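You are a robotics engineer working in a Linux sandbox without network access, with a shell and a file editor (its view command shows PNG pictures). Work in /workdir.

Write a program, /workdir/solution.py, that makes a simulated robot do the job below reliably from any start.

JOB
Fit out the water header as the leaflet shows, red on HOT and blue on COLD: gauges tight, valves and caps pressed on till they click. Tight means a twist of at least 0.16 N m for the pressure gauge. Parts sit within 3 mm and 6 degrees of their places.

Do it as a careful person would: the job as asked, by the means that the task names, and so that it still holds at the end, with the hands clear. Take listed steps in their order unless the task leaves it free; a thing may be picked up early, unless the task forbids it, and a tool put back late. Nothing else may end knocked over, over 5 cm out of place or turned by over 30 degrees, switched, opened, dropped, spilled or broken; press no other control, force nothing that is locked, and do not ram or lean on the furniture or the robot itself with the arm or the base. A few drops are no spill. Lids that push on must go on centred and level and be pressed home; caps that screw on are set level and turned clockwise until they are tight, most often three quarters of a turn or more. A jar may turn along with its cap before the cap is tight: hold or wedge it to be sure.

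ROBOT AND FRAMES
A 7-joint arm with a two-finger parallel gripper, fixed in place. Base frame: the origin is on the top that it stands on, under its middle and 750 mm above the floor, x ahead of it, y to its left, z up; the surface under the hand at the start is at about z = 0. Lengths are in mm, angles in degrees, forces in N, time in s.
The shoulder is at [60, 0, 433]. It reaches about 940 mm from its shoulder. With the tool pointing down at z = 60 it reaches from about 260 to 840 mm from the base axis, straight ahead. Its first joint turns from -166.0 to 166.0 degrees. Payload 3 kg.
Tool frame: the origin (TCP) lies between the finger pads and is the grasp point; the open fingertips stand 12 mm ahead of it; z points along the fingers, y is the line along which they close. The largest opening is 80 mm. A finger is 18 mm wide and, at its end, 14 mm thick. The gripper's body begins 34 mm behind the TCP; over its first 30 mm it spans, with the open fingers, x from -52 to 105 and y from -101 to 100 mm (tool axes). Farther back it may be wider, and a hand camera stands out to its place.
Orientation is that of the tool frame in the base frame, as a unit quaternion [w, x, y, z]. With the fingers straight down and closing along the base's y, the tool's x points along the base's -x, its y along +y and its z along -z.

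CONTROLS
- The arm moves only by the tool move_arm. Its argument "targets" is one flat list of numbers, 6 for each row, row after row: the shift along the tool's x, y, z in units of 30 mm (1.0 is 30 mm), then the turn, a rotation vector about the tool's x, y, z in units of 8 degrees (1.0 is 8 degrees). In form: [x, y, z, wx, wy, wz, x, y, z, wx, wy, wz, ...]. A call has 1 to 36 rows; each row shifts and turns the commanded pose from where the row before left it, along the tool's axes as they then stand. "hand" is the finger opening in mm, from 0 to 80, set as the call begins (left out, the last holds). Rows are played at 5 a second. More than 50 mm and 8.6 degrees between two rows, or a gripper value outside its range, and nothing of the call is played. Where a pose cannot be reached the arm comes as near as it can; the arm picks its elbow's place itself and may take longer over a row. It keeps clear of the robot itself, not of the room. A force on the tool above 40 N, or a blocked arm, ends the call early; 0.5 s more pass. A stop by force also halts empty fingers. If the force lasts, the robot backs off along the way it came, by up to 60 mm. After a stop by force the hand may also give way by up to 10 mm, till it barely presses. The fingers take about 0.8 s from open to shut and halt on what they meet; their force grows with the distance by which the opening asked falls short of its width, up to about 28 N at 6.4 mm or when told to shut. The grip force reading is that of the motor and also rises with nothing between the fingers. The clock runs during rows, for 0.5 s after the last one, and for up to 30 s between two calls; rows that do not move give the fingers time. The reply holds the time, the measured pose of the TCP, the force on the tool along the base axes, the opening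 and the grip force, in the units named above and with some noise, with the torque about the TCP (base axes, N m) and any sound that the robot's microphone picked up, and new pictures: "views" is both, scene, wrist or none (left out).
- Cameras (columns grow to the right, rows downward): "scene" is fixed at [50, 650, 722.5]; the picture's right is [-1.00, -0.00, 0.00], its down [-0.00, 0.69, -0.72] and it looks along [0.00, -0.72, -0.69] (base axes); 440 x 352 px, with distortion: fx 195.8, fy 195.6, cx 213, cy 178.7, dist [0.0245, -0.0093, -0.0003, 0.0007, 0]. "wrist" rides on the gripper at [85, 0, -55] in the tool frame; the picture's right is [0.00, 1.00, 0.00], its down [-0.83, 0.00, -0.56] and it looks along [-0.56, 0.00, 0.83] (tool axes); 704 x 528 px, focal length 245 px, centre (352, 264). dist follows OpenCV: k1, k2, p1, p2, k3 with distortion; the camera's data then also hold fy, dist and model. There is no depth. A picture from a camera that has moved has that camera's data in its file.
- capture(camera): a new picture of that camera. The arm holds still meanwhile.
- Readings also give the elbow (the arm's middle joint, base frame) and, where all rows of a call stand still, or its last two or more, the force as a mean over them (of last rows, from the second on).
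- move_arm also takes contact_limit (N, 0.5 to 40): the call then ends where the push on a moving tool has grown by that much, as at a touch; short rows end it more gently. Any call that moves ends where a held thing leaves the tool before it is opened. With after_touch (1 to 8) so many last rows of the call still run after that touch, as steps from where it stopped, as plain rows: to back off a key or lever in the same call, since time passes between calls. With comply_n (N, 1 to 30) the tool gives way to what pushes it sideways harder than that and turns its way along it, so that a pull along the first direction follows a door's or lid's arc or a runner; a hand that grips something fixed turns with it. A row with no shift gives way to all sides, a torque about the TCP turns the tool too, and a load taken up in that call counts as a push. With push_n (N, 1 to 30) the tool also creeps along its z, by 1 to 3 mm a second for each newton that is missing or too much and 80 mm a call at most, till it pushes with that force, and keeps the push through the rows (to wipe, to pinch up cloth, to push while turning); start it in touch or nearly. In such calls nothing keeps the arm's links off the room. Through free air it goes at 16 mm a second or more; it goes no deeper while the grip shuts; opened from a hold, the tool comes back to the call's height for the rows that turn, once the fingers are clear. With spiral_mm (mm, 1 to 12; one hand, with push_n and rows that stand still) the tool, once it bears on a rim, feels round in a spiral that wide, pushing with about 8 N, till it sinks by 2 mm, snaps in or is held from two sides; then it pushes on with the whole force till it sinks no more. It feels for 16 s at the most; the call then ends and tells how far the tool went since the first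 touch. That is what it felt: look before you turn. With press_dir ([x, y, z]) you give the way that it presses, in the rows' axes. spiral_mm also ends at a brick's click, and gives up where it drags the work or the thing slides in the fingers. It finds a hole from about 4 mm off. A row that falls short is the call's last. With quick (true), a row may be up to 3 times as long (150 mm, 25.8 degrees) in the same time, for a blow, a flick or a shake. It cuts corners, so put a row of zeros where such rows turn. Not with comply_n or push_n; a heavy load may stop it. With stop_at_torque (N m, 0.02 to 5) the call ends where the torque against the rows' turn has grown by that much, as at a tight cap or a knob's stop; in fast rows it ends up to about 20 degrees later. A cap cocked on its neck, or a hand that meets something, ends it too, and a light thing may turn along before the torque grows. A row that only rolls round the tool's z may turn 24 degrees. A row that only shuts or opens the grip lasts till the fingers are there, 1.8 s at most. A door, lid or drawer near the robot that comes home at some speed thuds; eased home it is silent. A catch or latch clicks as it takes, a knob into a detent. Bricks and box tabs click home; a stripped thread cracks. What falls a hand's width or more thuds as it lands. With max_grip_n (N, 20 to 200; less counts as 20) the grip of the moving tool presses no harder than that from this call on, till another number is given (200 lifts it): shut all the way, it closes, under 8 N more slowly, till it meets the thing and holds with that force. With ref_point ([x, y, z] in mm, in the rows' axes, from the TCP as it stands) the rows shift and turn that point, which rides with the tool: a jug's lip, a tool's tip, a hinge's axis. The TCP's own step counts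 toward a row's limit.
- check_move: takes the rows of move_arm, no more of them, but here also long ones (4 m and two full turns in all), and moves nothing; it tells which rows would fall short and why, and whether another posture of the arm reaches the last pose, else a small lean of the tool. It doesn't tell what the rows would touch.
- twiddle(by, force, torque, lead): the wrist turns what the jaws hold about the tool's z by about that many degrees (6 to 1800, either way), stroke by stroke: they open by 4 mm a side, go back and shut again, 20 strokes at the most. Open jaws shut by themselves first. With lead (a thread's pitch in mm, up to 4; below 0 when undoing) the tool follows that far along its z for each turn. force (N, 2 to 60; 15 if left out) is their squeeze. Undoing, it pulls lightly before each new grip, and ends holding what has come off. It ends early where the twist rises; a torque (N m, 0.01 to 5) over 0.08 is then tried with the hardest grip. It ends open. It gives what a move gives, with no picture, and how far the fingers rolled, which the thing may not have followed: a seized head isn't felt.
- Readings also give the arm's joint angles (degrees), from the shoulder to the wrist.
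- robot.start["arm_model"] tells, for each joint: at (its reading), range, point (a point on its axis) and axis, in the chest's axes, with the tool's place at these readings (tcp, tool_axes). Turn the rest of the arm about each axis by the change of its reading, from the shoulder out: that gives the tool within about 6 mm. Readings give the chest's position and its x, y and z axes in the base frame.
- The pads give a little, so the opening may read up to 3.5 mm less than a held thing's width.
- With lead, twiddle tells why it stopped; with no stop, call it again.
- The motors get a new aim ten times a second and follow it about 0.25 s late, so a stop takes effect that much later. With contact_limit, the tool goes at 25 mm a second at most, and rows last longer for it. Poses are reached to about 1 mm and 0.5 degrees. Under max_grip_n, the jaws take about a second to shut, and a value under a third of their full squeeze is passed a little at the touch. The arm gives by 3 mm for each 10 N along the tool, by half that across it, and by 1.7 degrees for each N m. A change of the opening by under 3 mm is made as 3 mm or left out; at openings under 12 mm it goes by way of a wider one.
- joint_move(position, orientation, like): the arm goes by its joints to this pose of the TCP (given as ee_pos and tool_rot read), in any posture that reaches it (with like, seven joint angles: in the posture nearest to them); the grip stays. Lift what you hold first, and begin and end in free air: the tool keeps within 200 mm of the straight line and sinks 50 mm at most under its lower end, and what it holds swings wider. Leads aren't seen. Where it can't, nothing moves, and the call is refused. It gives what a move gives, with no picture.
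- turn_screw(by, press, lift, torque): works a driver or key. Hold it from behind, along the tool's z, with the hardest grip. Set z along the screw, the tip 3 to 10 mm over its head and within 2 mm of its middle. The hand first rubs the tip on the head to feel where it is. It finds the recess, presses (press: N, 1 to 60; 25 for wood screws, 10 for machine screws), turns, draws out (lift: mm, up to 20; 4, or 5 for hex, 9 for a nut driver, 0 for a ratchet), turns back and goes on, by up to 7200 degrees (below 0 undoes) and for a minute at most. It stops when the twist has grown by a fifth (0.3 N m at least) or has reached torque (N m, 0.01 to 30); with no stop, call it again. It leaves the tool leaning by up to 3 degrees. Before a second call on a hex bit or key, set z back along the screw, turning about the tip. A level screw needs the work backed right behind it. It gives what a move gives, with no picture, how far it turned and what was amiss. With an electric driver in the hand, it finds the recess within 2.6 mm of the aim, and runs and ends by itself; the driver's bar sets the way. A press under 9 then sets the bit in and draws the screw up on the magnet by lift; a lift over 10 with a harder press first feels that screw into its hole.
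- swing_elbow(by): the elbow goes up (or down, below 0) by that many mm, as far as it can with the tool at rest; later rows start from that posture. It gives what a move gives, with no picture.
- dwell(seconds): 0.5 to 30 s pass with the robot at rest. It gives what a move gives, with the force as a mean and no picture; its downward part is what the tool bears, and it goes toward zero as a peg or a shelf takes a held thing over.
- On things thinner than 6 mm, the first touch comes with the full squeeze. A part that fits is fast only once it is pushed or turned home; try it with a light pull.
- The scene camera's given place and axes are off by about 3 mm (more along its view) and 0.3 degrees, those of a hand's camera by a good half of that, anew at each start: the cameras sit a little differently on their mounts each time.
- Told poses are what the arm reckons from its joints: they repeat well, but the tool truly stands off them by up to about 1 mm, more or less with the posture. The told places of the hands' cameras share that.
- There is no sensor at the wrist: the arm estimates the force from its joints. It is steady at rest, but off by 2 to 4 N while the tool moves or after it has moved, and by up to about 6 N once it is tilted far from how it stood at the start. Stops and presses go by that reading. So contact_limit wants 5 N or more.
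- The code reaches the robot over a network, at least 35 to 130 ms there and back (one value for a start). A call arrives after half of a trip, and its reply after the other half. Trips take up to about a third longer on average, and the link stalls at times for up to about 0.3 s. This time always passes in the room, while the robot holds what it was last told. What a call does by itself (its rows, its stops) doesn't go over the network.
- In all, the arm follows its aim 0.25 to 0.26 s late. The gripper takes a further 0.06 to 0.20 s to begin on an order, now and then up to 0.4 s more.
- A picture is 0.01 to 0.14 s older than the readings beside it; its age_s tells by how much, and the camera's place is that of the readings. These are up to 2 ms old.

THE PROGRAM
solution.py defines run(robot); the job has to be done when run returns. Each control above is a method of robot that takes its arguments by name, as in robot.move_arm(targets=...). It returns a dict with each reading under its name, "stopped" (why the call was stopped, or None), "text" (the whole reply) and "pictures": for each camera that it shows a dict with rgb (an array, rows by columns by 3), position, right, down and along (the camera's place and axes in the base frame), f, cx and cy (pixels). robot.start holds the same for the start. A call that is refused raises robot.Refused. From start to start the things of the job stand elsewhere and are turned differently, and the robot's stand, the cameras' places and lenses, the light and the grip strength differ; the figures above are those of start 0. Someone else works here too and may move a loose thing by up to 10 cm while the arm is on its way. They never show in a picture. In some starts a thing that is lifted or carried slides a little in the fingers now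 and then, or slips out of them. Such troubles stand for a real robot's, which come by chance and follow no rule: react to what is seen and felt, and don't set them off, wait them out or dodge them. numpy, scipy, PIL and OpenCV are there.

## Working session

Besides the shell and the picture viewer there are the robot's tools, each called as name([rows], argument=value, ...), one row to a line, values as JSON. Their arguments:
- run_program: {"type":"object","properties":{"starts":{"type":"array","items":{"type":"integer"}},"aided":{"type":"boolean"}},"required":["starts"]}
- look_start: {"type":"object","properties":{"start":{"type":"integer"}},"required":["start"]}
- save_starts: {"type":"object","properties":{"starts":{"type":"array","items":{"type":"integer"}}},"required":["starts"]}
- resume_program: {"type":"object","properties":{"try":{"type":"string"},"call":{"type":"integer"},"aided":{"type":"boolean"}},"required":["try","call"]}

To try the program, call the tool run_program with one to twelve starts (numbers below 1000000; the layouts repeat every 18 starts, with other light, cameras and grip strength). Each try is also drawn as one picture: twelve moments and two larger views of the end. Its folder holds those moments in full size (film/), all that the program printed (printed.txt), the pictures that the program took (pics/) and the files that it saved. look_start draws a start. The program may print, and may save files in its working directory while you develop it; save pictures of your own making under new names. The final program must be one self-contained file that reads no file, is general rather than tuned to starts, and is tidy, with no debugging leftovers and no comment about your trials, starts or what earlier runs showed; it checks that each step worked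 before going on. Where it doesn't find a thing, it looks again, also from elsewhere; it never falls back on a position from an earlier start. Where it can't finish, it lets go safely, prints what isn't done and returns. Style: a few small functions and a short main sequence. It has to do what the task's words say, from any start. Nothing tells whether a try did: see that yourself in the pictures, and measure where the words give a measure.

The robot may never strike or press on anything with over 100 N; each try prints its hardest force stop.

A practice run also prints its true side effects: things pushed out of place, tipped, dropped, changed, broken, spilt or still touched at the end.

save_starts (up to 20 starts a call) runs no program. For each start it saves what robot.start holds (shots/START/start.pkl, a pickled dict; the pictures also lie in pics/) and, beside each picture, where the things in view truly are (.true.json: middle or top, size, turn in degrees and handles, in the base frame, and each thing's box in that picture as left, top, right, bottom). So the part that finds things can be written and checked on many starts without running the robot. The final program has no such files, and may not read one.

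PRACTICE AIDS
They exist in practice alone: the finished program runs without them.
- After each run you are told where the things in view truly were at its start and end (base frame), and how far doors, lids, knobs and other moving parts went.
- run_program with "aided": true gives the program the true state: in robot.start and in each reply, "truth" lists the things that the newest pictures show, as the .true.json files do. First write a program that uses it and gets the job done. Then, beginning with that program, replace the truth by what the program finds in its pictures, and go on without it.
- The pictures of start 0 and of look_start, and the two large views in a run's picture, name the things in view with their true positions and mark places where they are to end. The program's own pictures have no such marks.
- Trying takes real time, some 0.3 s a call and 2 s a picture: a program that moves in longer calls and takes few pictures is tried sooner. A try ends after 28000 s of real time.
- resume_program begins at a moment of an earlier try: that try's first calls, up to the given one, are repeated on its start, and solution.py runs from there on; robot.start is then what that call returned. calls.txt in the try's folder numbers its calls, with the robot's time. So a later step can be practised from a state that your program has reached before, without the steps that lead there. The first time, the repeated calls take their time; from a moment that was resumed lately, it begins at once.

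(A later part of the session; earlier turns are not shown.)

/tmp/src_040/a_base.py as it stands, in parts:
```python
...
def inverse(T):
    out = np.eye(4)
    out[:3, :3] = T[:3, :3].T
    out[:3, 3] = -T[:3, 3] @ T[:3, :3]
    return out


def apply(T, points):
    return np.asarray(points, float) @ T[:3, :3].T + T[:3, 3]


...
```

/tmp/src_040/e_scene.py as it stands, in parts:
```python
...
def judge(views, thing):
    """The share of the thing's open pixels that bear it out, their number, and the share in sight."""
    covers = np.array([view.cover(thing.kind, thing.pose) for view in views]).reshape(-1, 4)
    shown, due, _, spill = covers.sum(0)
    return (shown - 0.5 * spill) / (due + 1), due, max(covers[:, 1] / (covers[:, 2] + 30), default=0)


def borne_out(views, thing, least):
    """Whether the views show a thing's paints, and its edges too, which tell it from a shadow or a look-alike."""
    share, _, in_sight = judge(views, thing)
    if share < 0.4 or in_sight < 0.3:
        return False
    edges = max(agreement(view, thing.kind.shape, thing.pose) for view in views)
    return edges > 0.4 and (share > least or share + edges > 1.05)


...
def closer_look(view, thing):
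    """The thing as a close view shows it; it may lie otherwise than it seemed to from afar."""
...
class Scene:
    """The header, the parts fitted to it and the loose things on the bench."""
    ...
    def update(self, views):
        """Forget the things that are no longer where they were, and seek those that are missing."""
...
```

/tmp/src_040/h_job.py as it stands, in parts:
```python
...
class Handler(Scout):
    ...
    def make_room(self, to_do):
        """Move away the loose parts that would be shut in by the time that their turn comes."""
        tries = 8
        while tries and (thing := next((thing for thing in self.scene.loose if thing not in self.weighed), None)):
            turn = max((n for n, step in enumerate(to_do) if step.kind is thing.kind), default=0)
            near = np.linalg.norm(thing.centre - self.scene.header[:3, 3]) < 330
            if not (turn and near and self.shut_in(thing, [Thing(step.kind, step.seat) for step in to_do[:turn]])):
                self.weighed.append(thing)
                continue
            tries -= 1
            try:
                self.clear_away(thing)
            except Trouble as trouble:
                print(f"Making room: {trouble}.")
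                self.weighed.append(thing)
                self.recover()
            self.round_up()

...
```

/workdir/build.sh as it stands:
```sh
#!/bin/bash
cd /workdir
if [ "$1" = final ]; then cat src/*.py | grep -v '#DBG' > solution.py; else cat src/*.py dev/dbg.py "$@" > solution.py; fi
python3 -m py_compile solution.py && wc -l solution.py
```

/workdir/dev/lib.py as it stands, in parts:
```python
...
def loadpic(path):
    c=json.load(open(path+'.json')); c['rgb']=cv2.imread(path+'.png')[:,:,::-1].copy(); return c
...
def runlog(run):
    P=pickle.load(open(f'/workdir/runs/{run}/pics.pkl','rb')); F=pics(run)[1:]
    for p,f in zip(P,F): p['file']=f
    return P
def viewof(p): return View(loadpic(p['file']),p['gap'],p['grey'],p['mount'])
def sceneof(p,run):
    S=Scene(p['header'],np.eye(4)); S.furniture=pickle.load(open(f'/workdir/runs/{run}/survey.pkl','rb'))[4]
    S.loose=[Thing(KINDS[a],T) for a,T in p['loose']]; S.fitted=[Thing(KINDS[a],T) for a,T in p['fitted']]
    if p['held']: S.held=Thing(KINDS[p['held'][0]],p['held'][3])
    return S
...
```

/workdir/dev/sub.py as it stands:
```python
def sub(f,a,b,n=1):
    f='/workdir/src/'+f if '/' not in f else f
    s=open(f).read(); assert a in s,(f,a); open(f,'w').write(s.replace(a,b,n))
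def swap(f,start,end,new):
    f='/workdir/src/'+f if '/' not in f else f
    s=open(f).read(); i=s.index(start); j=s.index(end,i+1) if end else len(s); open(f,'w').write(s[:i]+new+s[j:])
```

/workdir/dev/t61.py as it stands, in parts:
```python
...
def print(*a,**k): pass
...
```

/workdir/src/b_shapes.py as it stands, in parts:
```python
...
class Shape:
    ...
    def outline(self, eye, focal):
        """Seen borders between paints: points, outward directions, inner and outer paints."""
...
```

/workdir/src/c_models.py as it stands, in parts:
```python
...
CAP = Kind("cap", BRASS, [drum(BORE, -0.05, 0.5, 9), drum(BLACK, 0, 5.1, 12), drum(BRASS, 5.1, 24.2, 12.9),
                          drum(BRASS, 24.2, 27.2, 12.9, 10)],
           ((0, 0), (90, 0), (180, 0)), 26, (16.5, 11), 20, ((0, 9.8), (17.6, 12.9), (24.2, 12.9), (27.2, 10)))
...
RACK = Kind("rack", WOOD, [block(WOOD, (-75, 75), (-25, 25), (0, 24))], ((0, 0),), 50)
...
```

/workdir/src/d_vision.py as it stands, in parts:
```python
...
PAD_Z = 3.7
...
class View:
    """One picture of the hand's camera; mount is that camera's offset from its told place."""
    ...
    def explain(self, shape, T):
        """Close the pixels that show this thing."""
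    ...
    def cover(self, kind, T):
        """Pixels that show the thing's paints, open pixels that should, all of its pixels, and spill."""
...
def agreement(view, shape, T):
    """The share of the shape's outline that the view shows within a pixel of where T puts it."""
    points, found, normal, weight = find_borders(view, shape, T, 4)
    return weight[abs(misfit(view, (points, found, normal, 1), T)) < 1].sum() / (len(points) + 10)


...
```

```bash
cd /workdir; export OMP_NUM_THREADS=1; cat > dev/t91.py <<'E'
exec(open('/workdir/dev/lib.py').read())
import io,contextlib
run='039_start2013';P=runlog(run)
for i in (129,142,146,150,154,158):
    p=P[i-1]; v=viewof(p); S=sceneof(p,run); c=apply(v.tool,Z*PAD_Z)-Z*65
    t=min((t for t in S.loose if t.kind is not RACK),key=lambda t:np.linalg.norm(t.centre-c))
    S.loose.remove(t); S.explain([v])
    with contextlib.redirect_stdout(io.StringIO()): t2=closer_look(v,t)
    print(i,np.round(judge([v],t2),2),round(agreement(v,CAP.shape,t2.pose),2),v.cover(CAP,t2.pose))
    pts,out,a,b=CAP.shape.outline(apply(inverse(t2.pose),v.camera[:3,3]),v.focal)
    from collections import Counter
    print(Counter(zip(a,b,np.round(pts[:,2]))))
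E
python3 dev/t91.py
```

```text
129 [  0.66 958.     0.61] 0.21 [ 629.06  958.   1532.97    0.  ]
Counter({(np.int64(5), np.int64(5), np.float64(0.0)): 45, (np.int64(2), np.int64(-1), np.float64(24.0)): 37, (np.int64(5), np.int64(-1), np.float64(0.0)): 30, (np.int64(5), np.int64(2), np.float64(5.0)): 17, (np.int64(2), np.int64(2), np.float64(18.0)): 12, (np.int64(2), np.int64(-1), np.float64(5.0)): 5, (np.int64(2), np.int64(2), np.float64(24.0)): 4, (np.int64(5), np.int64(-1), np.float64(1.0)): 2, (np.int64(5), np.int64(-1), np.float64(3.0)): 2, (np.int64(5), np.int64(-1), np.float64(4.0)): 2, (np.int64(2), np.int64(-1), np.float64(6.0)): 2, (np.int64(2), np.int64(-1), np.float64(7.0)): 2, (np.int64(2), np.int64(-1), np.float64(9.0)): 2, (np.int64(2), np.int64(-1), np.float64(10.0)): 2, (np.int64(2), np.int64(-1), np.float64(12.0)): 2, (np.int64(2), np.int64(-1), np.float64(13.0)): 2, (np.int64(2), np.int64(-1), np.float64(15.0)): 2, (np.int64(2), np.int64(-1), np.float64(16.0)): 2, (np.int64(2), np.int64(-1), np.float64(18.0)): 2, (np.int64(2), np.int64(-1), np.float64(19.0)): 2, (np.int64(2), np.int64(-1), np.float64(21.0)): 2, (np.int64(2), np.int64(-1), np.float64(22.0)): 2, (np.int64(2), np.int64(-1), np.float64(23.0)): 2, (np.int64(5), np.int64(-1), np.float64(5.0)): 1})
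142 [   0.87 1524.      1.03] 0.27 [1330.68 1524.   1451.67    0.  ]
Counter({(np.int64(5), np.int64(5), np.float64(0.0)): 45, (np.int64(5), np.int64(-1), np.float64(0.0)): 32, (np.int64(2), np.int64(-1), np.float64(24.0)): 30, (np.int64(5), np.int64(2), np.float64(5.0)): 12, (np.int64(2), np.int64(-1), np.float64(5.0)): 6, (np.int64(5), np.int64(-1), np.float64(5.0)): 4, (np.int64(2), np.int64(2), np.float64(18.0)): 3, (np.int64(5), np.int64(-1), np.float64(1.0)): 2, (np.int64(5), np.int64(-1), np.float64(3.0)): 2, (np.int64(5), np.int64(-1), np.float64(4.0)): 2, (np.int64(2), np.int64(-1), np.float64(6.0)): 2, (np.int64(2), np.int64(-1), np.float64(7.0)): 2, (np.int64(2), np.int64(-1), np.float64(9.0)): 2, (np.int64(2), np.int64(-1), np.float64(10.0)): 2, (np.int64(2), np.int64(-1), np.float64(12.0)): 2, (np.int64(2), np.int64(-1), np.float64(13.0)): 2, (np.int64(2), np.int64(-1), np.float64(15.0)): 2, (np.int64(2), np.int64(-1), np.float64(16.0)): 2, (np.int64(2), np.int64(-1), np.float64(18.0)): 2, (np.int64(2), np.int64(-1), np.float64(19.0)): 2, (np.int64(2), np.int64(-1), np.float64(21.0)): 2, (np.int64(2), np.int64(-1), np.float64(22.0)): 2, (np.int64(2), np.int64(-1), np.float64(23.0)): 2, (np.int64(2), np.int64(2), np.float64(24.0)): 2})
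146 [   0.88 1511.      1.02] 0.39 [1327.23 1511.   1446.69    0.  ]
Counter({(np.int64(5), np.int64(5), np.float64(0.0)): 45, (np.int64(5), np.int64(-1), np.float64(0.0)): 34, (np.int64(2), np.int64(-1), np.float64(24.0)): 28, (np.int64(5), np.int64(2), np.float64(5.0)): 12, (np.int64(2), np.int64(-1), np.float64(5.0)): 6, (np.int64(5), np.int64(-1), np.float64(5.0)): 2, (np.int64(5), np.int64(-1), np.float64(1.0)): 2, (np.int64(5), np.int64(-1), np.float64(3.0)): 2, (np.int64(5), np.int64(-1), np.float64(4.0)): 2, (np.int64(2), np.int64(-1), np.float64(6.0)): 2, (np.int64(2), np.int64(-1), np.float64(7.0)): 2, (np.int64(2), np.int64(-1), np.float64(9.0)): 2, (np.int64(2), np.int64(-1), np.float64(10.0)): 2, (np.int64(2), np.int64(-1), np.float64(12.0)): 2, (np.int64(2), np.int64(-1), np.float64(13.0)): 2, (np.int64(2), np.int64(-1), np.float64(15.0)): 2, (np.int64(2), np.int64(-1), np.float64(16.0)): 2, (np.int64(2), np.int64(-1), np.float64(18.0)): 2, (np.int64(2), np.int64(-1), np.float64(19.0)): 2, (np.int64(2), np.int64(-1), np.float64(21.0)): 2, (np.int64(2), np.int64(-1), np.float64(22.0)): 2, (np.int64(2), np.int64(-1), np.float64(23.0)): 2, (np.int64(2), np.int64(2), np.float64(18.0)): 2, (np.int64(2), np.int64(2), np.float64(24.0)): 2})
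150 [   0.89 1526.      1.02] 0.28 [1355.76 1526.   1461.05    0.  ]
Counter({(np.int64(5), np.int64(5), np.float64(0.0)): 45, (np.int64(5), np.int64(-1), np.float64(0.0)): 34, (np.int64(2), np.int64(-1), np.float64(24.0)): 29, (np.int64(5), np.int64(2), np.float64(5.0)): 12, (np.int64(2), np.int64(-1), np.float64(5.0)): 6, (np.int64(5), np.int64(-1), np.float64(5.0)): 2, (np.int64(5), np.int64(-1), np.float64(1.0)): 2, (np.int64(5), np.int64(-1), np.float64(3.0)): 2, (np.int64(5), np.int64(-1), np.float64(4.0)): 2, (np.int64(2), np.int64(-1), np.float64(6.0)): 2, (np.int64(2), np.int64(-1), np.float64(7.0)): 2, (np.int64(2), np.int64(-1), np.float64(9.0)): 2, (np.int64(2), np.int64(-1), np.float64(10.0)): 2, (np.int64(2), np.int64(-1), np.float64(12.0)): 2, (np.int64(2), np.int64(-1), np.float64(13.0)): 2, (np.int64(2), np.int64(-1), np.float64(15.0)): 2, (np.int64(2), np.int64(-1), np.float64(16.0)): 2, (np.int64(2), np.int64(-1), np.float64(18.0)): 2, (np.int64(2), np.int64(-1), np.float64(19.0)): 2, (np.int64(2), np.int64(-1), np.float64(21.0)): 2, (np.int64(2), np.int64(-1), np.float64(22.0)): 2, (np.int64(2), np.int64(-1), np.float64(23.0)): 2, (np.int64(2), np.int64(2), np.float64(18.0)): 2, (np.int64(2), np.int64(2), np.float64(24.0)): 1})
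154 [   0.89 1522.      1.03] 0.3 [1350.58 1522.   1451.18    0.  ]
Counter({(np.int64(5), np.int64(5), np.float64(0.0)): 45, (np.int64(5), np.int64(-1), np.float64(0.0)): 34, (np.int64(2), np.int64(-1), np.float64(24.0)): 29, (np.int64(5), np.int64(2), np.float64(5.0)): 12, (np.int64(2), np.int64(-1), np.float64(5.0)): 6, (np.int64(2), np.int64(2), np.float64(18.0)): 3, (np.int64(5), np.int64(-1), np.float64(1.0)): 2, (np.int64(5), np.int64(-1), np.float64(3.0)): 2, (np.int64(5), np.int64(-1), np.float64(4.0)): 2, (np.int64(5), np.int64(-1), np.float64(5.0)): 2, (np.int64(2), np.int64(-1), np.float64(6.0)): 2, (np.int64(2), np.int64(-1), np.float64(7.0)): 2, (np.int64(2), np.int64(-1), np.float64(9.0)): 2, (np.int64(2), np.int64(-1), np.float64(10.0)): 2, (np.int64(2), np.int64(-1), np.float64(12.0)): 2, (np.int64(2), np.int64(-1), np.float64(13.0)): 2, (np.int64(2), np.int64(-1), np.float64(15.0)): 2, (np.int64(2), np.int64(-1), np.float64(16.0)): 2, (np.int64(2), np.int64(-1), np.float64(18.0)): 2, (np.int64(2), np.int64(-1), np.float64(19.0)): 2, (np.int64(2), np.int64(-1), np.float64(21.0)): 2, (np.int64(2), np.int64(-1), np.float64(22.0)): 2, (np.int64(2), np.int64(-1), np.float64(23.0)): 2, (np.int64(2), np.int64(2), np.float64(24.0)): 1})
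158 [   0.88 1516.      1.02] 0.33 [1333.65 1516.   1452.26    0.  ]
Counter({(np.int64(5), np.int64(5), np.float64(0.0)): 45, (np.int64(5), np.int64(-1), np.float64(0.0)): 32, (np.int64(2), np.int64(-1), np.float64(24.0)): 28, (np.int64(5), np.int64(2), np.float64(5.0)): 12, (np.int64(2), np.int64(-1), np.float64(5.0)): 8, (np.int64(5), np.int64(-1), np.float64(5.0)): 4, (np.int64(5), np.int64(-1), np.float64(1.0)): 2, (np.int64(5), np.int64(-1), np.float64(3.0)): 2, (np.int64(5), np.int64(-1), np.float64(4.0)): 2, (np.int64(2), np.int64(-1), np.float64(6.0)): 2, (np.int64(2), np.int64(-1), np.float64(7.0)): 2, (np.int64(2), np.int64(-1), np.float64(9.0)): 2, (np.int64(2), np.int64(-1), np.float64(10.0)): 2, (np.int64(2), np.int64(-1), np.float64(12.0)): 2, (np.int64(2), np.int64(-1), np.float64(13.0)): 2, (np.int64(2), np.int64(-1), np.float64(15.0)): 2, (np.int64(2), np.int64(-1), np.float64(16.0)): 2, (np.int64(2), np.int64(-1), np.float64(18.0)): 2, (np.int64(2), np.int64(-1), np.float64(19.0)): 2, (np.int64(2), np.int64(-1), np.float64(21.0)): 2, (np.int64(2), np.int64(-1), np.float64(22.0)): 2, (np.int64(2), np.int64(-1), np.float64(23.0)): 2, (np.int64(2), np.int64(2), np.float64(18.0)): 2, (np.int64(2), np.int64(2), np.float64(24.0)): 2})
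```

```bash
cd /workdir; export OMP_NUM_THREADS=1; sed -i 's/^    print(Counter.*$//' dev/t91.py; sed -i 's/for i in (129,142,146,150,154,158):/for run,i in [(run,i) for i in (129,142,146,150,154,158,162)]+[("039_start2010",i) for i in (150,160,169,171,172)]+[("039_start2004",i) for i in (126,135,140,143)]:\n    P=runlog(run)/; s/print(i,np.round.*/print(i,round(judge([v],t2)[0],2),round(agreement(v,CAP.shape,t2.pose),2),end=" | ")/' dev/t91.py; for r in 9.8 9.0 8.4 8.0; do sed -i -E "s/20, \(\(0, [0-9.]+\), \(17.6/20, ((0, $r), (17.6/" src/c_models.py; echo; echo r $r; python3 dev/t91.py; done
```

```text
r 9.8
129 0.66 0.21 | 142 0.87 0.27 | 146 0.88 0.39 | 150 0.89 0.28 | 154 0.89 0.3 | 158 0.88 0.33 | 162 0.86 0.72 | 150 0.79 0.67 | 160 0.75 0.74 | 169 0.86 0.75 | 171 0.84 0.72 | 172 0.81 0.76 | 126 0.83 0.62 | 135 0.83 0.69 | 140 0.85 0.65 | 143 0.79 0.64 | 
r 9.0
129 0.71 0.35 | 142 0.87 0.31 | 146 0.87 0.37 | 150 0.88 0.33 | 154 0.88 0.29 | 158 0.86 0.34 | 162 0.86 0.74 | 150 0.79 0.69 | 160 0.75 0.78 | 169 0.85 0.73 | 171 0.84 0.75 | 172 0.81 0.79 | 126 0.83 0.64 | 135 0.83 0.69 | 140 0.83 0.65 | 143 0.79 0.64 | 
r 8.4
129 0.7 0.34 | 142 0.88 0.37 | 146 0.88 0.43 | 150 0.89 0.31 | 154 0.89 0.33 | 158 0.88 0.36 | 162 0.86 0.68 | 150 0.78 0.65 | 160 0.74 0.66 | 169 0.85 0.7 | 171 0.84 0.73 | 172 0.81 0.71 | 126 0.83 0.63 | 135 0.83 0.69 | 140 0.83 0.66 | 143 0.79 0.64 | 
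r 8.0
129 0.7 0.22 | 142 0.89 0.44 | 146 0.88 0.42 | 150 0.89 0.38 | 154 0.89 0.39 | 158 0.87 0.4 | 162 0.86 0.66 | 150 0.79 0.63 | 160 0.74 0.64 | 169 0.85 0.68 | 171 0.84 0.72 | 172 0.81 0.7 | 126 0.83 0.61 | 135 0.83 0.69 | 140 0.83 0.62 | 143 0.79 0.64 | 
```

```bash
cd /workdir; export OMP_NUM_THREADS=1; sed -i -E "s/20, \(\(0, [0-9.]+\), \(17.6/20, ((0, 9), (17.6/" src/c_models.py; python3 - <<'E'
exec(open('/workdir/dev/sub.py').read())
sub('e_scene.py','    return edges > 0.4 and (share > least or share + edges > 1.05)','    return edges > (0.25 if share > 0.85 else 0.4) and (share > least or share + edges > 1.05)')
E
cat dev/t87.py; time python3 dev/t87.py '03[4-9]_*' 2>&1 | tail -40
```

```text
exec(open('/workdir/dev/lib.py').read())
import io,contextlib,collections,time
# survey again, offline
for d in sorted(glob.glob(f'/workdir/runs/{sys.argv[1]}_*')):
    run=d.split('/')[-1]; P=runlog(run); H,mount,grey,loose,_=pickle.load(open(d+'/survey.pkl','rb'))
    n=next(i for i,p in enumerate(P) if p['loose']); k=next(i for i,p in enumerate(P) if p['header'] is not None)
    V=[View(loadpic(p['file']),p['gap'],grey,mount) for p in P[k-6:n]]
    S=Scene(H,np.eye(4)); f=io.StringIO(); t0=time.time()
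    with contextlib.redirect_stdout(f): S.update(V)
    E=[l.split() for l in f.getvalue().splitlines() if 'edges' in l]
    ex=[t.kind.name for t in S.loose if not any(a==t.kind.name and np.linalg.norm(Thing(t.kind,T).centre-t.centre)<4 for a,T in loose)]
    print(run,len(S.loose),len(loose),ex,round(time.time()-t0),sorted((float(e[-2]),float(e[-3]),e[-4]) for e in E)[:3],flush=True)
real	0m2.516s
user	0m2.380s
sys	0m0.109s
```

```bash
cd /workdir; export OMP_NUM_THREADS=1; (python3 dev/t87.py '03[4-6]' > /tmp/a.txt 2>&1 &  python3 dev/t87.py '03[7-9]' > /tmp/b.txt 2>&1; wait); cat /tmp/a.txt /tmp/b.txt
```

```text
Traceback (most recent call last):
  File "/workdir/dev/t87.py", line 6, in <module>
    n=next(i for i,p in enumerate(P) if p['loose']); k=next(i for i,p in enumerate(P) if p['header'] is not None)
StopIteration
037_start1001 22 22 [] 14 []
037_start1002 22 22 [] 14 []
037_start1003 22 22 [] 12 []
037_start1011 22 22 [] 13 []
038_start2001 22 22 [] 14 []
038_start2004 22 22 [] 13 []
038_start2006 22 22 [] 12 []
038_start2010 22 22 [] 13 []
039_start2004 22 22 [] 13 []
039_start2006 22 22 [] 12 []
039_start2010 22 22 [] 14 []
039_start2013 22 22 [] 15 []
```

```bash
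cd /workdir; python3 - <<'E'
exec(open('/workdir/dev/sub.py').read())
sub('h_job.py','''    except Trouble as trouble:
        print(f"Stopped: {trouble}.")''','''    except (Trouble, ValueError, cv2.error) as trouble:
        print(f"Stopped: {trouble}.")''')
E
./build.sh; python3 -c "print([(n,n%18) for n in range(3006,3024)])"
```

```text
1879 solution.py
[(3006, 0), (3007, 1), (3008, 2), (3009, 3), (3010, 4), (3011, 5), (3012, 6), (3013, 7), (3014, 8), (3015, 9), (3016, 10), (3017, 11), (3018, 12), (3019, 13), (3020, 14), (3021, 15), (3022, 16), (3023, 17)]
```

run_program(starts=[3009,3014,3018,3022,3008,3011,3012,3015])

```text
start 3009: the program did not end by itself; ended at 46 s after 36 calls; force stops 0; side effects: none; picture: runs/040_start3009/film.png
truly, at the start (base frame, mm): red pipe stub middle [108.0, 277.0, 45.0], turned -22.0 degrees; red pipe stub middle [62.0, 295.0, 45.0], turned -22.0 degrees; red pipe stub middle [16.0, 314.0, 45.0], turned -22.0 degrees; blue pipe stub middle [470.0, 448.0, 45.0], turned -11.0 degrees; blue pipe stub middle [519.0, 438.0, 45.0], turned -11.0 degrees; blue pipe stub middle [568.0, 429.0, 45.0], turned -11.0 degrees; red valve middle [258.0, 265.0, 11.0], turned -129.0 degrees; test cap middle [-128.0, 371.0, 14.0], turned 98.0 degrees; red valve middle [15.0, 415.0, 11.0], turned 151.0 degrees; test cap middle [333.0, 310.0, 14.0], turned 100.0 degrees; red valve middle [-218.0, 403.0, 11.0], turned 97.0 degrees; test cap middle [-76.0, 395.0, 14.0], turned -128.0 degrees; blue valve middle [672.0, 327.0, 11.0], turned 156.0 degrees; test cap middle [496.0, 316.0, 14.0], turned 55.0 degrees; blue valve middle [521.0, 175.0, 11.0], turned -172.0 degrees; test cap middle [526.0, 249.0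, 14.0], turned 29.0 degrees
truly, at the end (base frame, mm): red pipe stub middle [108.0, 277.0, 45.0], turned -22.0 degrees; red pipe stub middle [62.0, 295.0, 45.0], turned -22.0 degrees; red pipe stub middle [16.0, 314.0, 45.0], turned -22.0 degrees; blue pipe stub middle [470.0, 448.0, 45.0], turned -11.0 degrees; blue pipe stub middle [519.0, 438.0, 45.0], turned -11.0 degrees; blue pipe stub middle [568.0, 429.0, 45.0], turned -11.0 degrees; red valve middle [258.0, 265.0, 11.0], turned -129.0 degrees; test cap middle [-128.0, 371.0, 14.0], turned 98.0 degrees; red valve middle [15.0, 415.0, 11.0], turned 151.0 degrees; test cap middle [333.0, 310.0, 14.0], turned 100.0 degrees; red valve middle [-218.0, 403.0, 11.0], turned 97.0 degrees; test cap middle [-76.0, 395.0, 14.0], turned -128.0 degrees; blue valve middle [672.0, 327.0, 11.0], turned 156.0 degrees; test cap middle [496.0, 316.0, 14.0], turned 55.0 degrees; blue valve middle [521.0, 175.0, 11.0], turned -172.0 degrees; test cap middle [526.0, 249.0, 14.0], turned 29.0 degrees

start 3014: the program ran to its end; ended at 1433 s after 825 calls; force stops 0; side effects: none; picture: runs/040_start3014/film.png
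truly, at the start (base frame, mm): red pipe stub middle [315.0, 212.0, 45.0], turned -96.0 degrees; red pipe stub middle [320.0, 262.0, 45.0], turned -96.0 degrees; red pipe stub middle [326.0, 311.0, 45.0], turned -96.0 degrees; blue pipe stub middle [468.0, -200.0, 45.0], turned -105.0 degrees; blue pipe stub middle [456.0, -248.0, 45.0], turned -105.0 degrees; blue pipe stub middle [443.0, -297.0, 45.0], turned -105.0 degrees; red valve middle [413.0, 383.0, 11.0], turned -19.0 degrees; test cap middle [254.0, 142.0, 14.0], turned -136.0 degrees; red valve middle [425.0, 526.0, 11.0], turned -24.0 degrees; test cap middle [335.0, 85.0, 14.0], turned 178.0 degrees; red valve middle [504.0, 276.0, 11.0], turned -92.0 degrees; test cap middle [334.0, 152.0, 14.0], turned 152.0 degrees; blue valve middle [208.0, -444.0, 11.0], turned -148.0 degrees; test cap middle [256.0, -70.0, 14.0], turned -176.0 degrees; blue valve middle [129.0, -193.0, 11.0], turned -70.0 degrees; test cap middle [201.0, 51.0, 14.0], turned -108.0 degrees
truly, at the end (base frame, mm): red pipe stub middle [483.0, 25.0, 134.0], turned -108.0 degrees; red pipe stub middle [483.0, 100.0, 134.0], turned 94.0 degrees; red pipe stub middle [482.0, 175.0, 134.0], turned 87.0 degrees; blue pipe stub middle [398.0, 175.0, 134.0], turned -153.0 degrees; blue pipe stub middle [400.0, 100.0, 134.0], turned -168.0 degrees; blue pipe stub middle [400.0, 25.0, 134.0], turned 5.0 degrees; red valve middle [477.0, 100.0, 85.0], turned -89.0 degrees; test cap middle [399.0, 176.0, 170.0], turned -104.0 degrees; red valve middle [476.0, 175.0, 85.0], turned -89.0 degrees; test cap middle [484.0, 100.0, 170.0], turned 1.0 degrees; red valve middle [476.0, 25.0, 85.0], turned -89.0 degrees; test cap middle [482.0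, 175.0, 170.0], turned -20.0 degrees; blue valve middle [393.0, 100.0, 85.0], turned -91.0 degrees; test cap middle [400.0, 100.0, 170.0], turned 168.0 degrees; blue valve middle [393.0, 25.0, 85.0], turned -89.0 degrees; test cap middle [483.0, 25.0, 170.0], turned 121.0 degrees
MOVED blue valve [ 276.49 -354.75   13.7 ]
MOVED blue valve [ 274.71 -355.09   28.5 ]
MOVED cap [216.99 445.4   13.65]
All parts are fitted.
calls 825 t 1432.7 cpu 149

start 3018: the program ran to its end; ended at 1394 s after 793 calls; force stops 1, the hardest at 40 N; side effects: none; picture: runs/040_start3018/film.png
truly, at the start (base frame, mm): red pipe stub middle [435.0, 100.0, 45.0], turned -90.0 degrees; red pipe stub middle [435.0, 150.0, 45.0], turned -90.0 degrees; red pipe stub middle [435.0, 200.0, 45.0], turned -90.0 degrees; blue pipe stub middle [421.0, -411.0, 45.0], turned -92.0 degrees; blue pipe stub middle [420.0, -461.0, 45.0], turned -92.0 degrees; blue pipe stub middle [418.0, -511.0, 45.0], turned -92.0 degrees; red valve middle [285.0, -162.0, 11.0], turned -121.0 degrees; test cap middle [204.0, 113.0, 14.0], turned 132.0 degrees; red valve middle [272.0, -65.0, 11.0], turned -70.0 degrees; test cap middle [403.0, 330.0, 14.0], turned -29.0 degrees; red valve middle [522.0, 178.0, 11.0], turned -178.0 degrees; test cap middle [434.0, 408.0, 14.0], turned 125.0 degrees; blue valve middle [90.0, -385.0, 11.0], turned 86.0 degrees; test cap middle [189.0, -67.0, 14.0], turned 89.0 degrees; blue valve middle [496.0, -409.0, 11.0], turned 150.0 degrees; test cap middle [319.0, -316.0, 14.0], turned 109.0 degrees
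truly, at the end (base frame, mm): red pipe stub middle [482.0, -175.0, 134.0], turned 131.0 degrees; red pipe stub middle [482.0, -101.0, 134.0], turned -128.0 degrees; red pipe stub middle [482.0, -25.0, 134.0], turned -136.0 degrees; blue pipe stub middle [398.0, -25.0, 134.0], turned 15.0 degrees; blue pipe stub middle [398.0, -100.0, 134.0], turned 174.0 degrees; blue pipe stub middle [398.0, -176.0, 134.0], turned 176.0 degrees; red valve middle [476.0, -100.0, 85.0], turned -89.0 degrees; test cap middle [398.0, -100.0, 170.0], turned 130.0 degrees; red valve middle [476.0, -25.0, 85.0], turned -90.0 degrees; test cap middle [482.0, -175.0, 170.0], turned -83.0 degrees; red valve middle [476.0, -175.0, 85.0], turned -89.0 degrees; test cap middle [482.0, -25.0, 170.0], turned -7.0 degrees; blue valve middle [392.0, -25.0, 85.0], turned -89.0 degrees; test cap middle [398.0, -176.0, 170.0], turned 98.0 degrees; blue valve middle [392.0, -100.0, 85.0], turned -91.0 degrees; test cap middle [398.0, -25.0, 170.0], turned 113.0 degrees
All parts are fitted.
calls 793 t 1393.5 cpu 135

start 3022: the program ran to its end; ended at 1372 s after 782 calls; force stops 0; side effects: none; picture: runs/040_start3022/film.png
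truly, at the start (base frame, mm): red pipe stub middle [233.0, 280.0, 45.0], turned -55.0 degrees; red pipe stub middle [205.0, 321.0, 45.0], turned -55.0 degrees; red pipe stub middle [176.0, 362.0, 45.0], turned -55.0 degrees; blue pipe stub middle [581.0, -32.0, 45.0], turned -52.0 degrees; blue pipe stub middle [612.0, -71.0, 45.0], turned -52.0 degrees; blue pipe stub middle [643.0, -110.0, 45.0], turned -52.0 degrees; red valve middle [13.0, 426.0, 11.0], turned 55.0 degrees; test cap middle [251.0, -55.0, 14.0], turned 68.0 degrees; red valve middle [296.0, 365.0, 11.0], turned 143.0 degrees; test cap middle [20.0, 324.0, 14.0], turned -10.0 degrees; red valve middle [188.0, 117.0, 11.0], turned -83.0 degrees; test cap middle [79.0, 447.0, 14.0], turned -100.0 degrees; blue valve middle [700.0, -212.0, 11.0], turned 127.0 degrees; test cap middle [345.0, 23.0, 14.0], turned -61.0 degrees; blue valve middle [763.0, -122.0, 11.0], turned 156.0 degrees; test cap middle [514.0, -293.0, 14.0], turned -11.0 degrees
truly, at the end (base frame, mm): red pipe stub middle [463.0, 147.0, 134.0], turned -87.0 degrees; red pipe stub middle [410.0, 201.0, 134.0], turned -84.0 degrees; red pipe stub middle [357.0, 254.0, 134.0], turned 130.0 degrees; blue pipe stub middle [299.0, 195.0, 134.0], turned -133.0 degrees; blue pipe stub middle [352.0, 141.0, 134.0], turned -165.0 degrees; blue pipe stub middle [404.0, 87.0, 134.0], turned -151.0 degrees; red valve middle [354.0, 249.0, 85.0], turned -46.0 degrees; test cap middle [352.0, 141.0, 170.0], turned 94.0 degrees; red valve middle [407.0, 196.0, 85.0], turned -47.0 degrees; test cap middle [298.0, 195.0, 170.0], turned -101.0 degrees; red valve middle [460.0, 143.0, 85.0], turned -45.0 degrees; test cap middle [357.0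, 254.0, 170.0], turned -99.0 degrees; blue valve middle [348.0, 136.0, 85.0], turned -44.0 degrees; test cap middle [404.0, 88.0, 170.0], turned -5.0 degrees; blue valve middle [295.0, 189.0, 85.0], turned -44.0 degrees; test cap middle [410.0, 201.0, 170.0], turned 90.0 degrees
MOVED gauge [217.6  441.8   19.54]
MOVED blue valve [ 360.3  -295.99   13.7 ]
All parts are fitted.
calls 782 t 1371.5 cpu 154

start 3008: the program ran to its end; ended at 1301 s after 732 calls; force stops 0; side effects: none; picture: runs/040_start3008/film.png
truly, at the start (base frame, mm): red pipe stub middle [166.0, 449.0, 45.0], turned -45.0 degrees; red pipe stub middle [131.0, 484.0, 45.0], turned -45.0 degrees; red pipe stub middle [95.0, 520.0, 45.0], turned -45.0 degrees; blue pipe stub middle [508.0, 85.0, 45.0], turned -45.0 degrees; blue pipe stub middle [543.0, 50.0, 45.0], turned -45.0 degrees; blue pipe stub middle [579.0, 15.0, 45.0], turned -45.0 degrees; red valve middle [191.0, 206.0, 11.0], turned -109.0 degrees; test cap middle [42.0, 329.0, 14.0], turned -72.0 degrees; red valve middle [93.0, 632.0, 11.0], turned -87.0 degrees; test cap middle [244.0, 460.0, 14.0], turned 42.0 degrees; red valve middle [205.0, 524.0, 11.0], turned -90.0 degrees; test cap middle [-63.0, 400.0, 14.0], turned 99.0 degrees; blue valve middle [560.0, 156.0, 11.0], turned -46.0 degrees; test cap middle [373.0, 86.0, 14.0], turned 79.0 degrees; blue valve middle [698.0, 20.0, 11.0], turned -5.0 degrees; test cap middle [267.0, 90.0, 14.0], turned 77.0 degrees
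truly, at the end (base frame, mm): red pipe stub middle [287.0, 395.0, 134.0], turned -104.0 degrees; red pipe stub middle [340.0, 341.0, 134.0], turned -105.0 degrees; red pipe stub middle [393.0, 289.0, 134.0], turned -108.0 degrees; blue pipe stub middle [228.0, 335.0, 134.0], turned -133.0 degrees; blue pipe stub middle [281.0, 282.0, 134.0], turned -135.0 degrees; blue pipe stub middle [335.0, 229.0, 134.0], turned -148.0 degrees; red valve middle [390.0, 284.0, 85.0], turned -46.0 degrees; test cap middle [228.0, 336.0, 170.0], turned -142.0 degrees; red valve middle [284.0, 390.0, 85.0], turned -45.0 degrees; test cap middle [287.0, 395.0, 170.0], turned 71.0 degrees; red valve middle [337.0, 337.0, 85.0], turned -45.0 degrees; test cap middle [393.0, 289.0, 170.0], turned -111.0 degrees; blue valve middle [277.0, 278.0, 85.0], turned -45.0 degrees; test cap middle [281.0, 283.0, 170.0], turned 87.0 degrees; blue valve middle [330.0, 224.0, 85.0], turned -45.0 degrees; test cap middle [335.0, 229.0, 170.0], turned 47.0 degrees
All parts are fitted.
calls 732 t 1301.2 cpu 129

start 3011: the program ran to its end; ended at 1503 s after 907 calls; force stops 0; side effects: none; picture: runs/040_start3011/film.png
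truly, at the start (base frame, mm): red pipe stub middle [284.0, 271.0, 45.0], turned -51.0 degrees; red pipe stub middle [252.0, 310.0, 45.0], turned -51.0 degrees; red pipe stub middle [221.0, 349.0, 45.0], turned -51.0 degrees; blue pipe stub middle [628.0, -76.0, 45.0], turned -51.0 degrees; blue pipe stub middle [659.0, -115.0, 45.0], turned -51.0 degrees; blue pipe stub middle [691.0, -153.0, 45.0], turned -51.0 degrees; red valve middle [287.0, -38.0, 11.0], turned 126.0 degrees; test cap middle [212.0, 192.0, 14.0], turned 96.0 degrees; red valve middle [170.0, 435.0, 11.0], turned 48.0 degrees; test cap middle [319.0, 337.0, 14.0], turned -87.0 degrees; red valve middle [132.0, 270.0, 11.0], turned -157.0 degrees; test cap middle [-55.0, 263.0, 14.0], turned 82.0 degrees; blue valve middle [574.0, -190.0, 11.0], turned -5.0 degrees; test cap middle [462.0, -51.0, 14.0], turned 109.0 degrees; blue valve middle [383.0, -219.0, 11.0], turned -123.0 degrees; test cap middle [381.0, 32.0, 14.0], turned 84.0 degrees
truly, at the end (base frame, mm): red pipe stub middle [501.0, 111.0, 134.0], turned -3.0 degrees; red pipe stub middle [447.0, 164.0, 134.0], turned -92.0 degrees; red pipe stub middle [395.0, 217.0, 134.0], turned -90.0 degrees; blue pipe stub middle [335.0, 158.0, 134.0], turned -151.0 degrees; blue pipe stub middle [388.0, 104.0, 134.0], turned -137.0 degrees; blue pipe stub middle [442.0, 52.0, 134.0], turned -138.0 degrees; red valve middle [390.0, 213.0, 85.0], turned -45.0 degrees; test cap middle [501.0, 112.0, 170.0], turned 128.0 degrees; red valve middle [443.0, 160.0, 85.0], turned -45.0 degrees; test cap middle [388.0, 104.0, 170.0], turned -106.0 degrees; red valve middle [496.0, 107.0, 85.0], turned -46.0 degrees; test cap middle [442.0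, 52.0, 170.0], turned -24.0 degrees; blue valve middle [331.0, 154.0, 85.0], turned -45.0 degrees; test cap middle [395.0, 217.0, 170.0], turned 146.0 degrees; blue valve middle [437.0, 48.0, 85.0], turned -45.0 degrees; test cap middle [447.0, 164.0, 170.0], turned 51.0 degrees
The gauge on COLD: the part slipped out of the fingers.
The red valve on HOT outlet 2: the part slipped out of the fingers.
NOT HOME red valve on HOT outlet 2 True
NOT HOME blue valve on COLD outlet 2 True
The cap on COLD outlet 3: the part slipped out of the fingers.
MOVED cap [ 495.48 -233.16   12.94]
The cap on COLD outlet 3: the part slipped out of the fingers.
MOVED cap [ 542.28 -150.49   13.65]
All parts are fitted.
calls 907 t 1503.3 cpu 138

start 3012: the program ran to its end; ended at 1412 s after 784 calls; force stops 0; side effects: none; picture: runs/040_start3012/film.png
truly, at the start (base frame, mm): red pipe stub middle [272.0, 343.0, 45.0], turned -45.0 degrees; red pipe stub middle [237.0, 378.0, 45.0], turned -45.0 degrees; red pipe stub middle [201.0, 414.0, 45.0], turned -45.0 degrees; blue pipe stub middle [653.0, -15.0, 45.0], turned -54.0 degrees; blue pipe stub middle [682.0, -55.0, 45.0], turned -54.0 degrees; blue pipe stub middle [711.0, -96.0, 45.0], turned -54.0 degrees; red valve middle [297.0, 436.0, 11.0], turned 105.0 degrees; test cap middle [288.0, 164.0, 14.0], turned 165.0 degrees; red valve middle [334.0, 86.0, 11.0], turned 110.0 degrees; test cap middle [223.0, 57.0, 14.0], turned -43.0 degrees; red valve middle [170.0, 293.0, 11.0], turned -24.0 degrees; test cap middle [42.0, 334.0, 14.0], turned -28.0 degrees; blue valve middle [362.0, -24.0, 11.0], turned -86.0 degrees; test cap middle [484.0, -1.0, 14.0], turned 152.0 degrees; blue valve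 middle [521.0, -80.0, 11.0], turned -71.0 degrees; test cap middle [489.0, -167.0, 14.0], turned 168.0 degrees
truly, at the end (base frame, mm): red pipe stub middle [500.0, 181.0, 134.0], turned -59.0 degrees; red pipe stub middle [394.0, 287.0, 134.0], turned -91.0 degrees; red pipe stub middle [447.0, 234.0, 134.0], turned 132.0 degrees; blue pipe stub middle [334.0, 228.0, 134.0], turned -151.0 degrees; blue pipe stub middle [387.0, 176.0, 134.0], turned -151.0 degrees; blue pipe stub middle [440.0, 122.0, 134.0], turned -151.0 degrees; red valve middle [496.0, 178.0, 85.0], turned -45.0 degrees; test cap middle [440.0, 122.0, 170.0], turned -166.0 degrees; red valve middle [443.0, 231.0, 85.0], turned -45.0 degrees; test cap middle [387.0, 176.0, 170.0], turned 7.0 degrees; red valve middle [390.0, 284.0, 85.0], turned -45.0 degrees; test cap middle [334.0, 228.0, 170.0], turned -136.0 degrees; blue valve middle [383.0, 171.0, 85.0], turned -45.0 degrees; test cap middle [394.0, 287.0, 170.0], turned -162.0 degrees; blue valve middle [436.0, 118.0, 85.0], turned -45.0 degrees; test cap middle [500.0, 181.0, 170.0], turned -153.0 degrees
All parts are fitted.
calls 784 t 1411.6 cpu 131

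start 3015: the program ran to its end; ended at 1691 s after 995 calls; force stops 0; side effects: none; picture: runs/040_start3015/film.png
truly, at the start (base frame, mm): red pipe stub middle [426.0, -9.0, 45.0], turned -97.0 degrees; red pipe stub middle [432.0, 41.0, 45.0], turned -97.0 degrees; red pipe stub middle [438.0, 90.0, 45.0], turned -97.0 degrees; blue pipe stub middle [407.0, -478.0, 45.0], turned -101.0 degrees; blue pipe stub middle [397.0, -527.0, 45.0], turned -101.0 degrees; blue pipe stub middle [388.0, -576.0, 45.0], turned -101.0 degrees; red valve middle [518.0, 88.0, 11.0], turned 143.0 degrees; test cap middle [477.0, 219.0, 14.0], turned 157.0 degrees; red valve middle [296.0, -81.0, 11.0], turned 118.0 degrees; test cap middle [213.0, 171.0, 14.0], turned 3.0 degrees; red valve middle [515.0, -17.0, 11.0], turned -176.0 degrees; test cap middle [322.0, 121.0, 14.0], turned -123.0 degrees; blue valve middle [333.0, -281.0, 12.0], turned -15.0 degrees; test cap middle [207.0, -314.0, 14.0], turned 87.0 degrees; blue valve middle [326.0, -734.0, 11.0], turned 180.0 degrees; test cap middle [134.0, -638.0, 14.0], turned -104.0 degrees
truly, at the end (base frame, mm): red pipe stub middle [482.0, -276.0, 134.0], turned -159.0 degrees; red pipe stub middle [482.0, -201.0, 134.0], turned -139.0 degrees; red pipe stub middle [482.0, -126.0, 134.0], turned -141.0 degrees; blue pipe stub middle [399.0, -125.0, 134.0], turned 178.0 degrees; blue pipe stub middle [399.0, -201.0, 134.0], turned 168.0 degrees; blue pipe stub middle [399.0, -276.0, 134.0], turned -64.0 degrees; red valve middle [476.0, -125.0, 85.0], turned -90.0 degrees; test cap middle [482.0, -276.0, 170.0], turned 88.0 degrees; red valve middle [476.0, -200.0, 85.0], turned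 -90.0 degrees; test cap middle [399.0, -276.0, 170.0], turned 1.0 degrees; red valve middle [476.0, -275.0, 85.0], turned -91.0 degrees; test cap middle [400.0, -201.0, 170.0], turned -178.0 degrees; blue valve middle [392.0, -275.0, 85.0], turned -91.0 degrees; test cap middle [399.0, -126.0, 170.0], turned 62.0 degrees; blue valve middle [393.0, -125.0, 85.0], turned -91.0 degrees; test cap middle [483.0, -201.0, 170.0], turned -48.0 degrees
The red valve on HOT outlet 1: the part slipped out of the fingers.
The red valve on HOT outlet 1: the part slipped out of the fingers.
The red valve on HOT outlet 2: the part slipped out of the fingers.
MOVED red valve [ 115.94 -454.9    24.36]
NOT HOME red valve on HOT outlet 2 True
MOVED blue valve [ 116.47 -475.49   28.5 ]
MOVED blue valve [ 156.02 -477.33   13.71]
MOVED blue valve [ 175.33 -455.89   28.5 ]
The cap on HOT outlet 3: the part slipped out of the fingers.
All parts are fitted.
calls 995 t 1691.1 cpu 154
```

```bash
cd /workdir; ls runs/040_start3009; cat runs/040_start3009/printed.txt | tail -20; cut -c1-230 runs/040_start3009/log.txt | tail -42; tail -5 runs/040_start3009/calls.txt
```

```text
calls.txt
film
film.png
log.txt
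pics
pics.pkl
printed.txt
solution.py
 #1 move_arm {'hand': 80.0} t 0.8 p [335.9 288.3 303.4] F [0.1, 0.0, -0.1] gap 80.2 j [ 45 -13   1 155   0  38  46]  
 #2 move_arm {} t 2.4 p [336.  287.7 479.9] F [-1.5, -0.9, 1.3] gap 80.2 j [ 44 -28   2 140   1  68  45]  
 #3 joint_move {} t 4.6 p [509.7  -0.4 480. ] F [2.1, 2.2, 1.3] gap 80.2 j [  0 -10   0 120   0  85   0]  
 #4 picture 1
   header [14713.72] [24161.9] [202.89 437.68  -1.42]
 #5 joint_move {} t 6.0 p [508.4 -40.7 400.8] F [-1.4, 1.9, 3.5] gap 80.2 j [ -2  -6  -3 128   0  73   0]  
 #6 picture 2
 #7 joint_move {} t 8.4 p [486.9 141.1 400. ] F [-1.5, -1.3, 0.4] gap 80.2 j [ 17  -6   1 128   0  73   0]  
 #8 picture 3
 #9 joint_move {} t 10.0 p [395.1 299.3 400. ] F [1.0, 0.2, -0.3] gap 80.2 j [ 39  -6   2 128   0  73   0]  
 #10 picture 4
 #11 joint_move {} t 12.3 p [249.3 408.3 399.8] F [1.1, -0.2, -0.7] gap 80.2 j [ 62  -6   3 128   0  73   0]  
 #12 picture 5
 #13 joint_move {} t 14.1 p [ 71.2 449.5 399.7] F [0.0, 1.0, 0.9] gap 80.2 j [ 92  -6  -4 128   0  73   0]  
 #14 picture 6
 #15 joint_move {} t 16.1 p [-107.9  416.8  399.9] F [0.0, 2.4, -1.0] gap 80.2 j [131  -6 -18 128  -2  73   2]  
 #16 picture 7
   header [110883.99] [170829.69] [202.86 440.6   -2.12]
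 #17 joint_move {} t 20.2 p [ 69.1 485.  279.8] F [-0.9, 1.5, -0.2] gap 80.2 j [103   6 -14 134   0  47 -57]  
 #18 joint_move {} t 22.3 p [252.4 440.4 169.4] F [-1.1, -0.3, 0.7] gap 80.2 j [  65   19    1  140   -1   21 -113]  
 #19 move_arm {} t 23.3 p [252.6 440.4 169.9] F [-0.2, -0.2, 0.8] gap 80.2 j [  65   19    1  140   -1   21 -113]  
 #20 picture 8
 #21 joint_move {} t 25.4 p [253.3 440.5 169.8] F [0.0, 0.2, 1.6] gap 80.2 j [ 64  19   2 140  -2  21 -67]  
 #22 joint_move {} t 27.2 p [252.6 440.8 169.8] F [-0.4, 0.0, 1.4] gap 80.2 j [ 66  19   0 140   0  21 -24]  
 #23 move_arm {} t 28.2 p [252.7 440.7 169.8] F [-0.5, -0.1, 1.4] gap 80.2 j [ 66  19   0 140   0  21 -24]  
 #24 picture 9
 #25 joint_move {} t 30.2 p [252.2 440.7 169.7] F [-0.3, 2.8, 1.2] gap 80.2 j [ 66  19   0 141   0  21  22]  
 #26 joint_move {} t 32.1 p [252.9 440.5 169.8] F [-1.1, 0.2, -0.8] gap 80.2 j [ 66  19   1 140  -1  21  68]  
 #27 move_arm {} t 33.0 p [252.8 440.5 169.7] F [-1.2, -0.1, -0.8] gap 80.2 j [ 66  19   1 140  -1  21  67]  
 #28 picture 10
 #29 joint_move {} t 37.2 p [417.6 448.1 211.3] F [-0.4, 1.2, 2.0] gap 80.2 j [ 49  24   2 120  -7  39  11]  
 #30 joint_move {} t 39.3 p [580.8 380.5 269.8] F [1.0, 3.2, -1.0] gap 80.2 j [ 36  30   2  99 -10  57 -46]  
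 #31 move_arm {} t 40.3 p [580.6 380.2 270. ] F [-1.8, 3.5, 0.2] gap 80.2 j [ 36  30   2  99 -10  57 -46]  
 #32 picture 11
 #33 joint_move {} t 42.5 p [214.3 512.3 282.8] F [0.5, 1.3, 0.1] gap 80.2 j [ 82  13  -8 125  -1  49  -2]  
 #34 joint_move {} t 44.6 p [-89.6 379.5 270.3] F [1.3, 2.3, 2.4] gap 80.2 j [124  -5 -14 150  10  41  42]  
 #35 move_arm {} t 45.6 p [-89.6 379.4 270.1] F [1.1, 2.2, 2.0] gap 80.2 j [124  -5 -14 150  10  41  42]  
 #36 picture 12
32 40.4 s capture
33 42.5 s joint_move
34 44.6 s joint_move
35 45.6 s move_arm
36 45.7 s capture
```

```bash
cd /workdir; export OMP_NUM_THREADS=1; wc -c runs/040_start3009/printed.txt; ls -la --time-style=full-iso runs/040_start3009 runs/040_start3014 | cut -c24-; dmesg 2>/dev/null | tail -5; free -m; cat > dev/t92.py <<'E'
exec(open('/workdir/dev/lib.py').read())
import time,resource
run=sys.argv[1]; P=runlog(run); p=P[-1]
V=[View(loadpic(q['file']),q['gap'],p['grey'],p['mount']) for q in P[1:12]]
S=Scene(p['header'],np.eye(4)); t0=time.time(); S.update(V); print(len(S.loose),time.time()-t0,resource.getrusage(0).ru_maxrss/1e3)
E
timeout 300 python3 dev/t92.py 040_start3009; echo rc $?
```

```text
0 runs/040_start3009/printed.txt


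ent    4096 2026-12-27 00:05:21.593271349 +0000 .
ent    4096 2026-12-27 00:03:22.421266323 +0000 ..
ent     689 1970-01-01 00:00:00.000000000 +0000 calls.txt
ent    4096 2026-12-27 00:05:21.493271345 +0000 film
ent 1233472 1970-01-01 00:00:00.000000000 +0000 film.png
ent    2939 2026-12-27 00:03:57.621267807 +0000 log.txt
ent    4096 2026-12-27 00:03:57.562419078 +0000 pics
ent    2540 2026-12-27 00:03:57.625833114 +0000 pics.pkl
ent       0 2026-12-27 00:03:20.446487431 +0000 printed.txt
ent   95956 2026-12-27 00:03:20.108052679 +0000 solution.py



ent    4096 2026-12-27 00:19:14.845306494 +0000 .
ent    4096 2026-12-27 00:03:22.421266323 +0000 ..
ent   17705 1970-01-01 00:00:00.000000000 +0000 calls.txt
ent    4096 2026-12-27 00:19:14.773306491 +0000 film
ent 1448155 1970-01-01 00:00:00.000000000 +0000 film.png
ent  101163 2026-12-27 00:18:49.939928576 +0000 log.txt
ent   12288 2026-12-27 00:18:49.922543494 +0000 pics
ent   59322 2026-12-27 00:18:49.939928576 +0000 pics.pkl
ent     168 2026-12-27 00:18:49.939928576 +0000 printed.txt
ent   95956 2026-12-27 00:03:06.207489736 +0000 solution.py
ent  844783 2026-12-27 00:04:10.597268355 +0000 survey.pkl
               total        used        free      shared  buff/cache   available
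Mem:            3984         354        3528          13         328        3629
Swap:              0           0           0
22 13.50844144821167 605.548
rc 0
```

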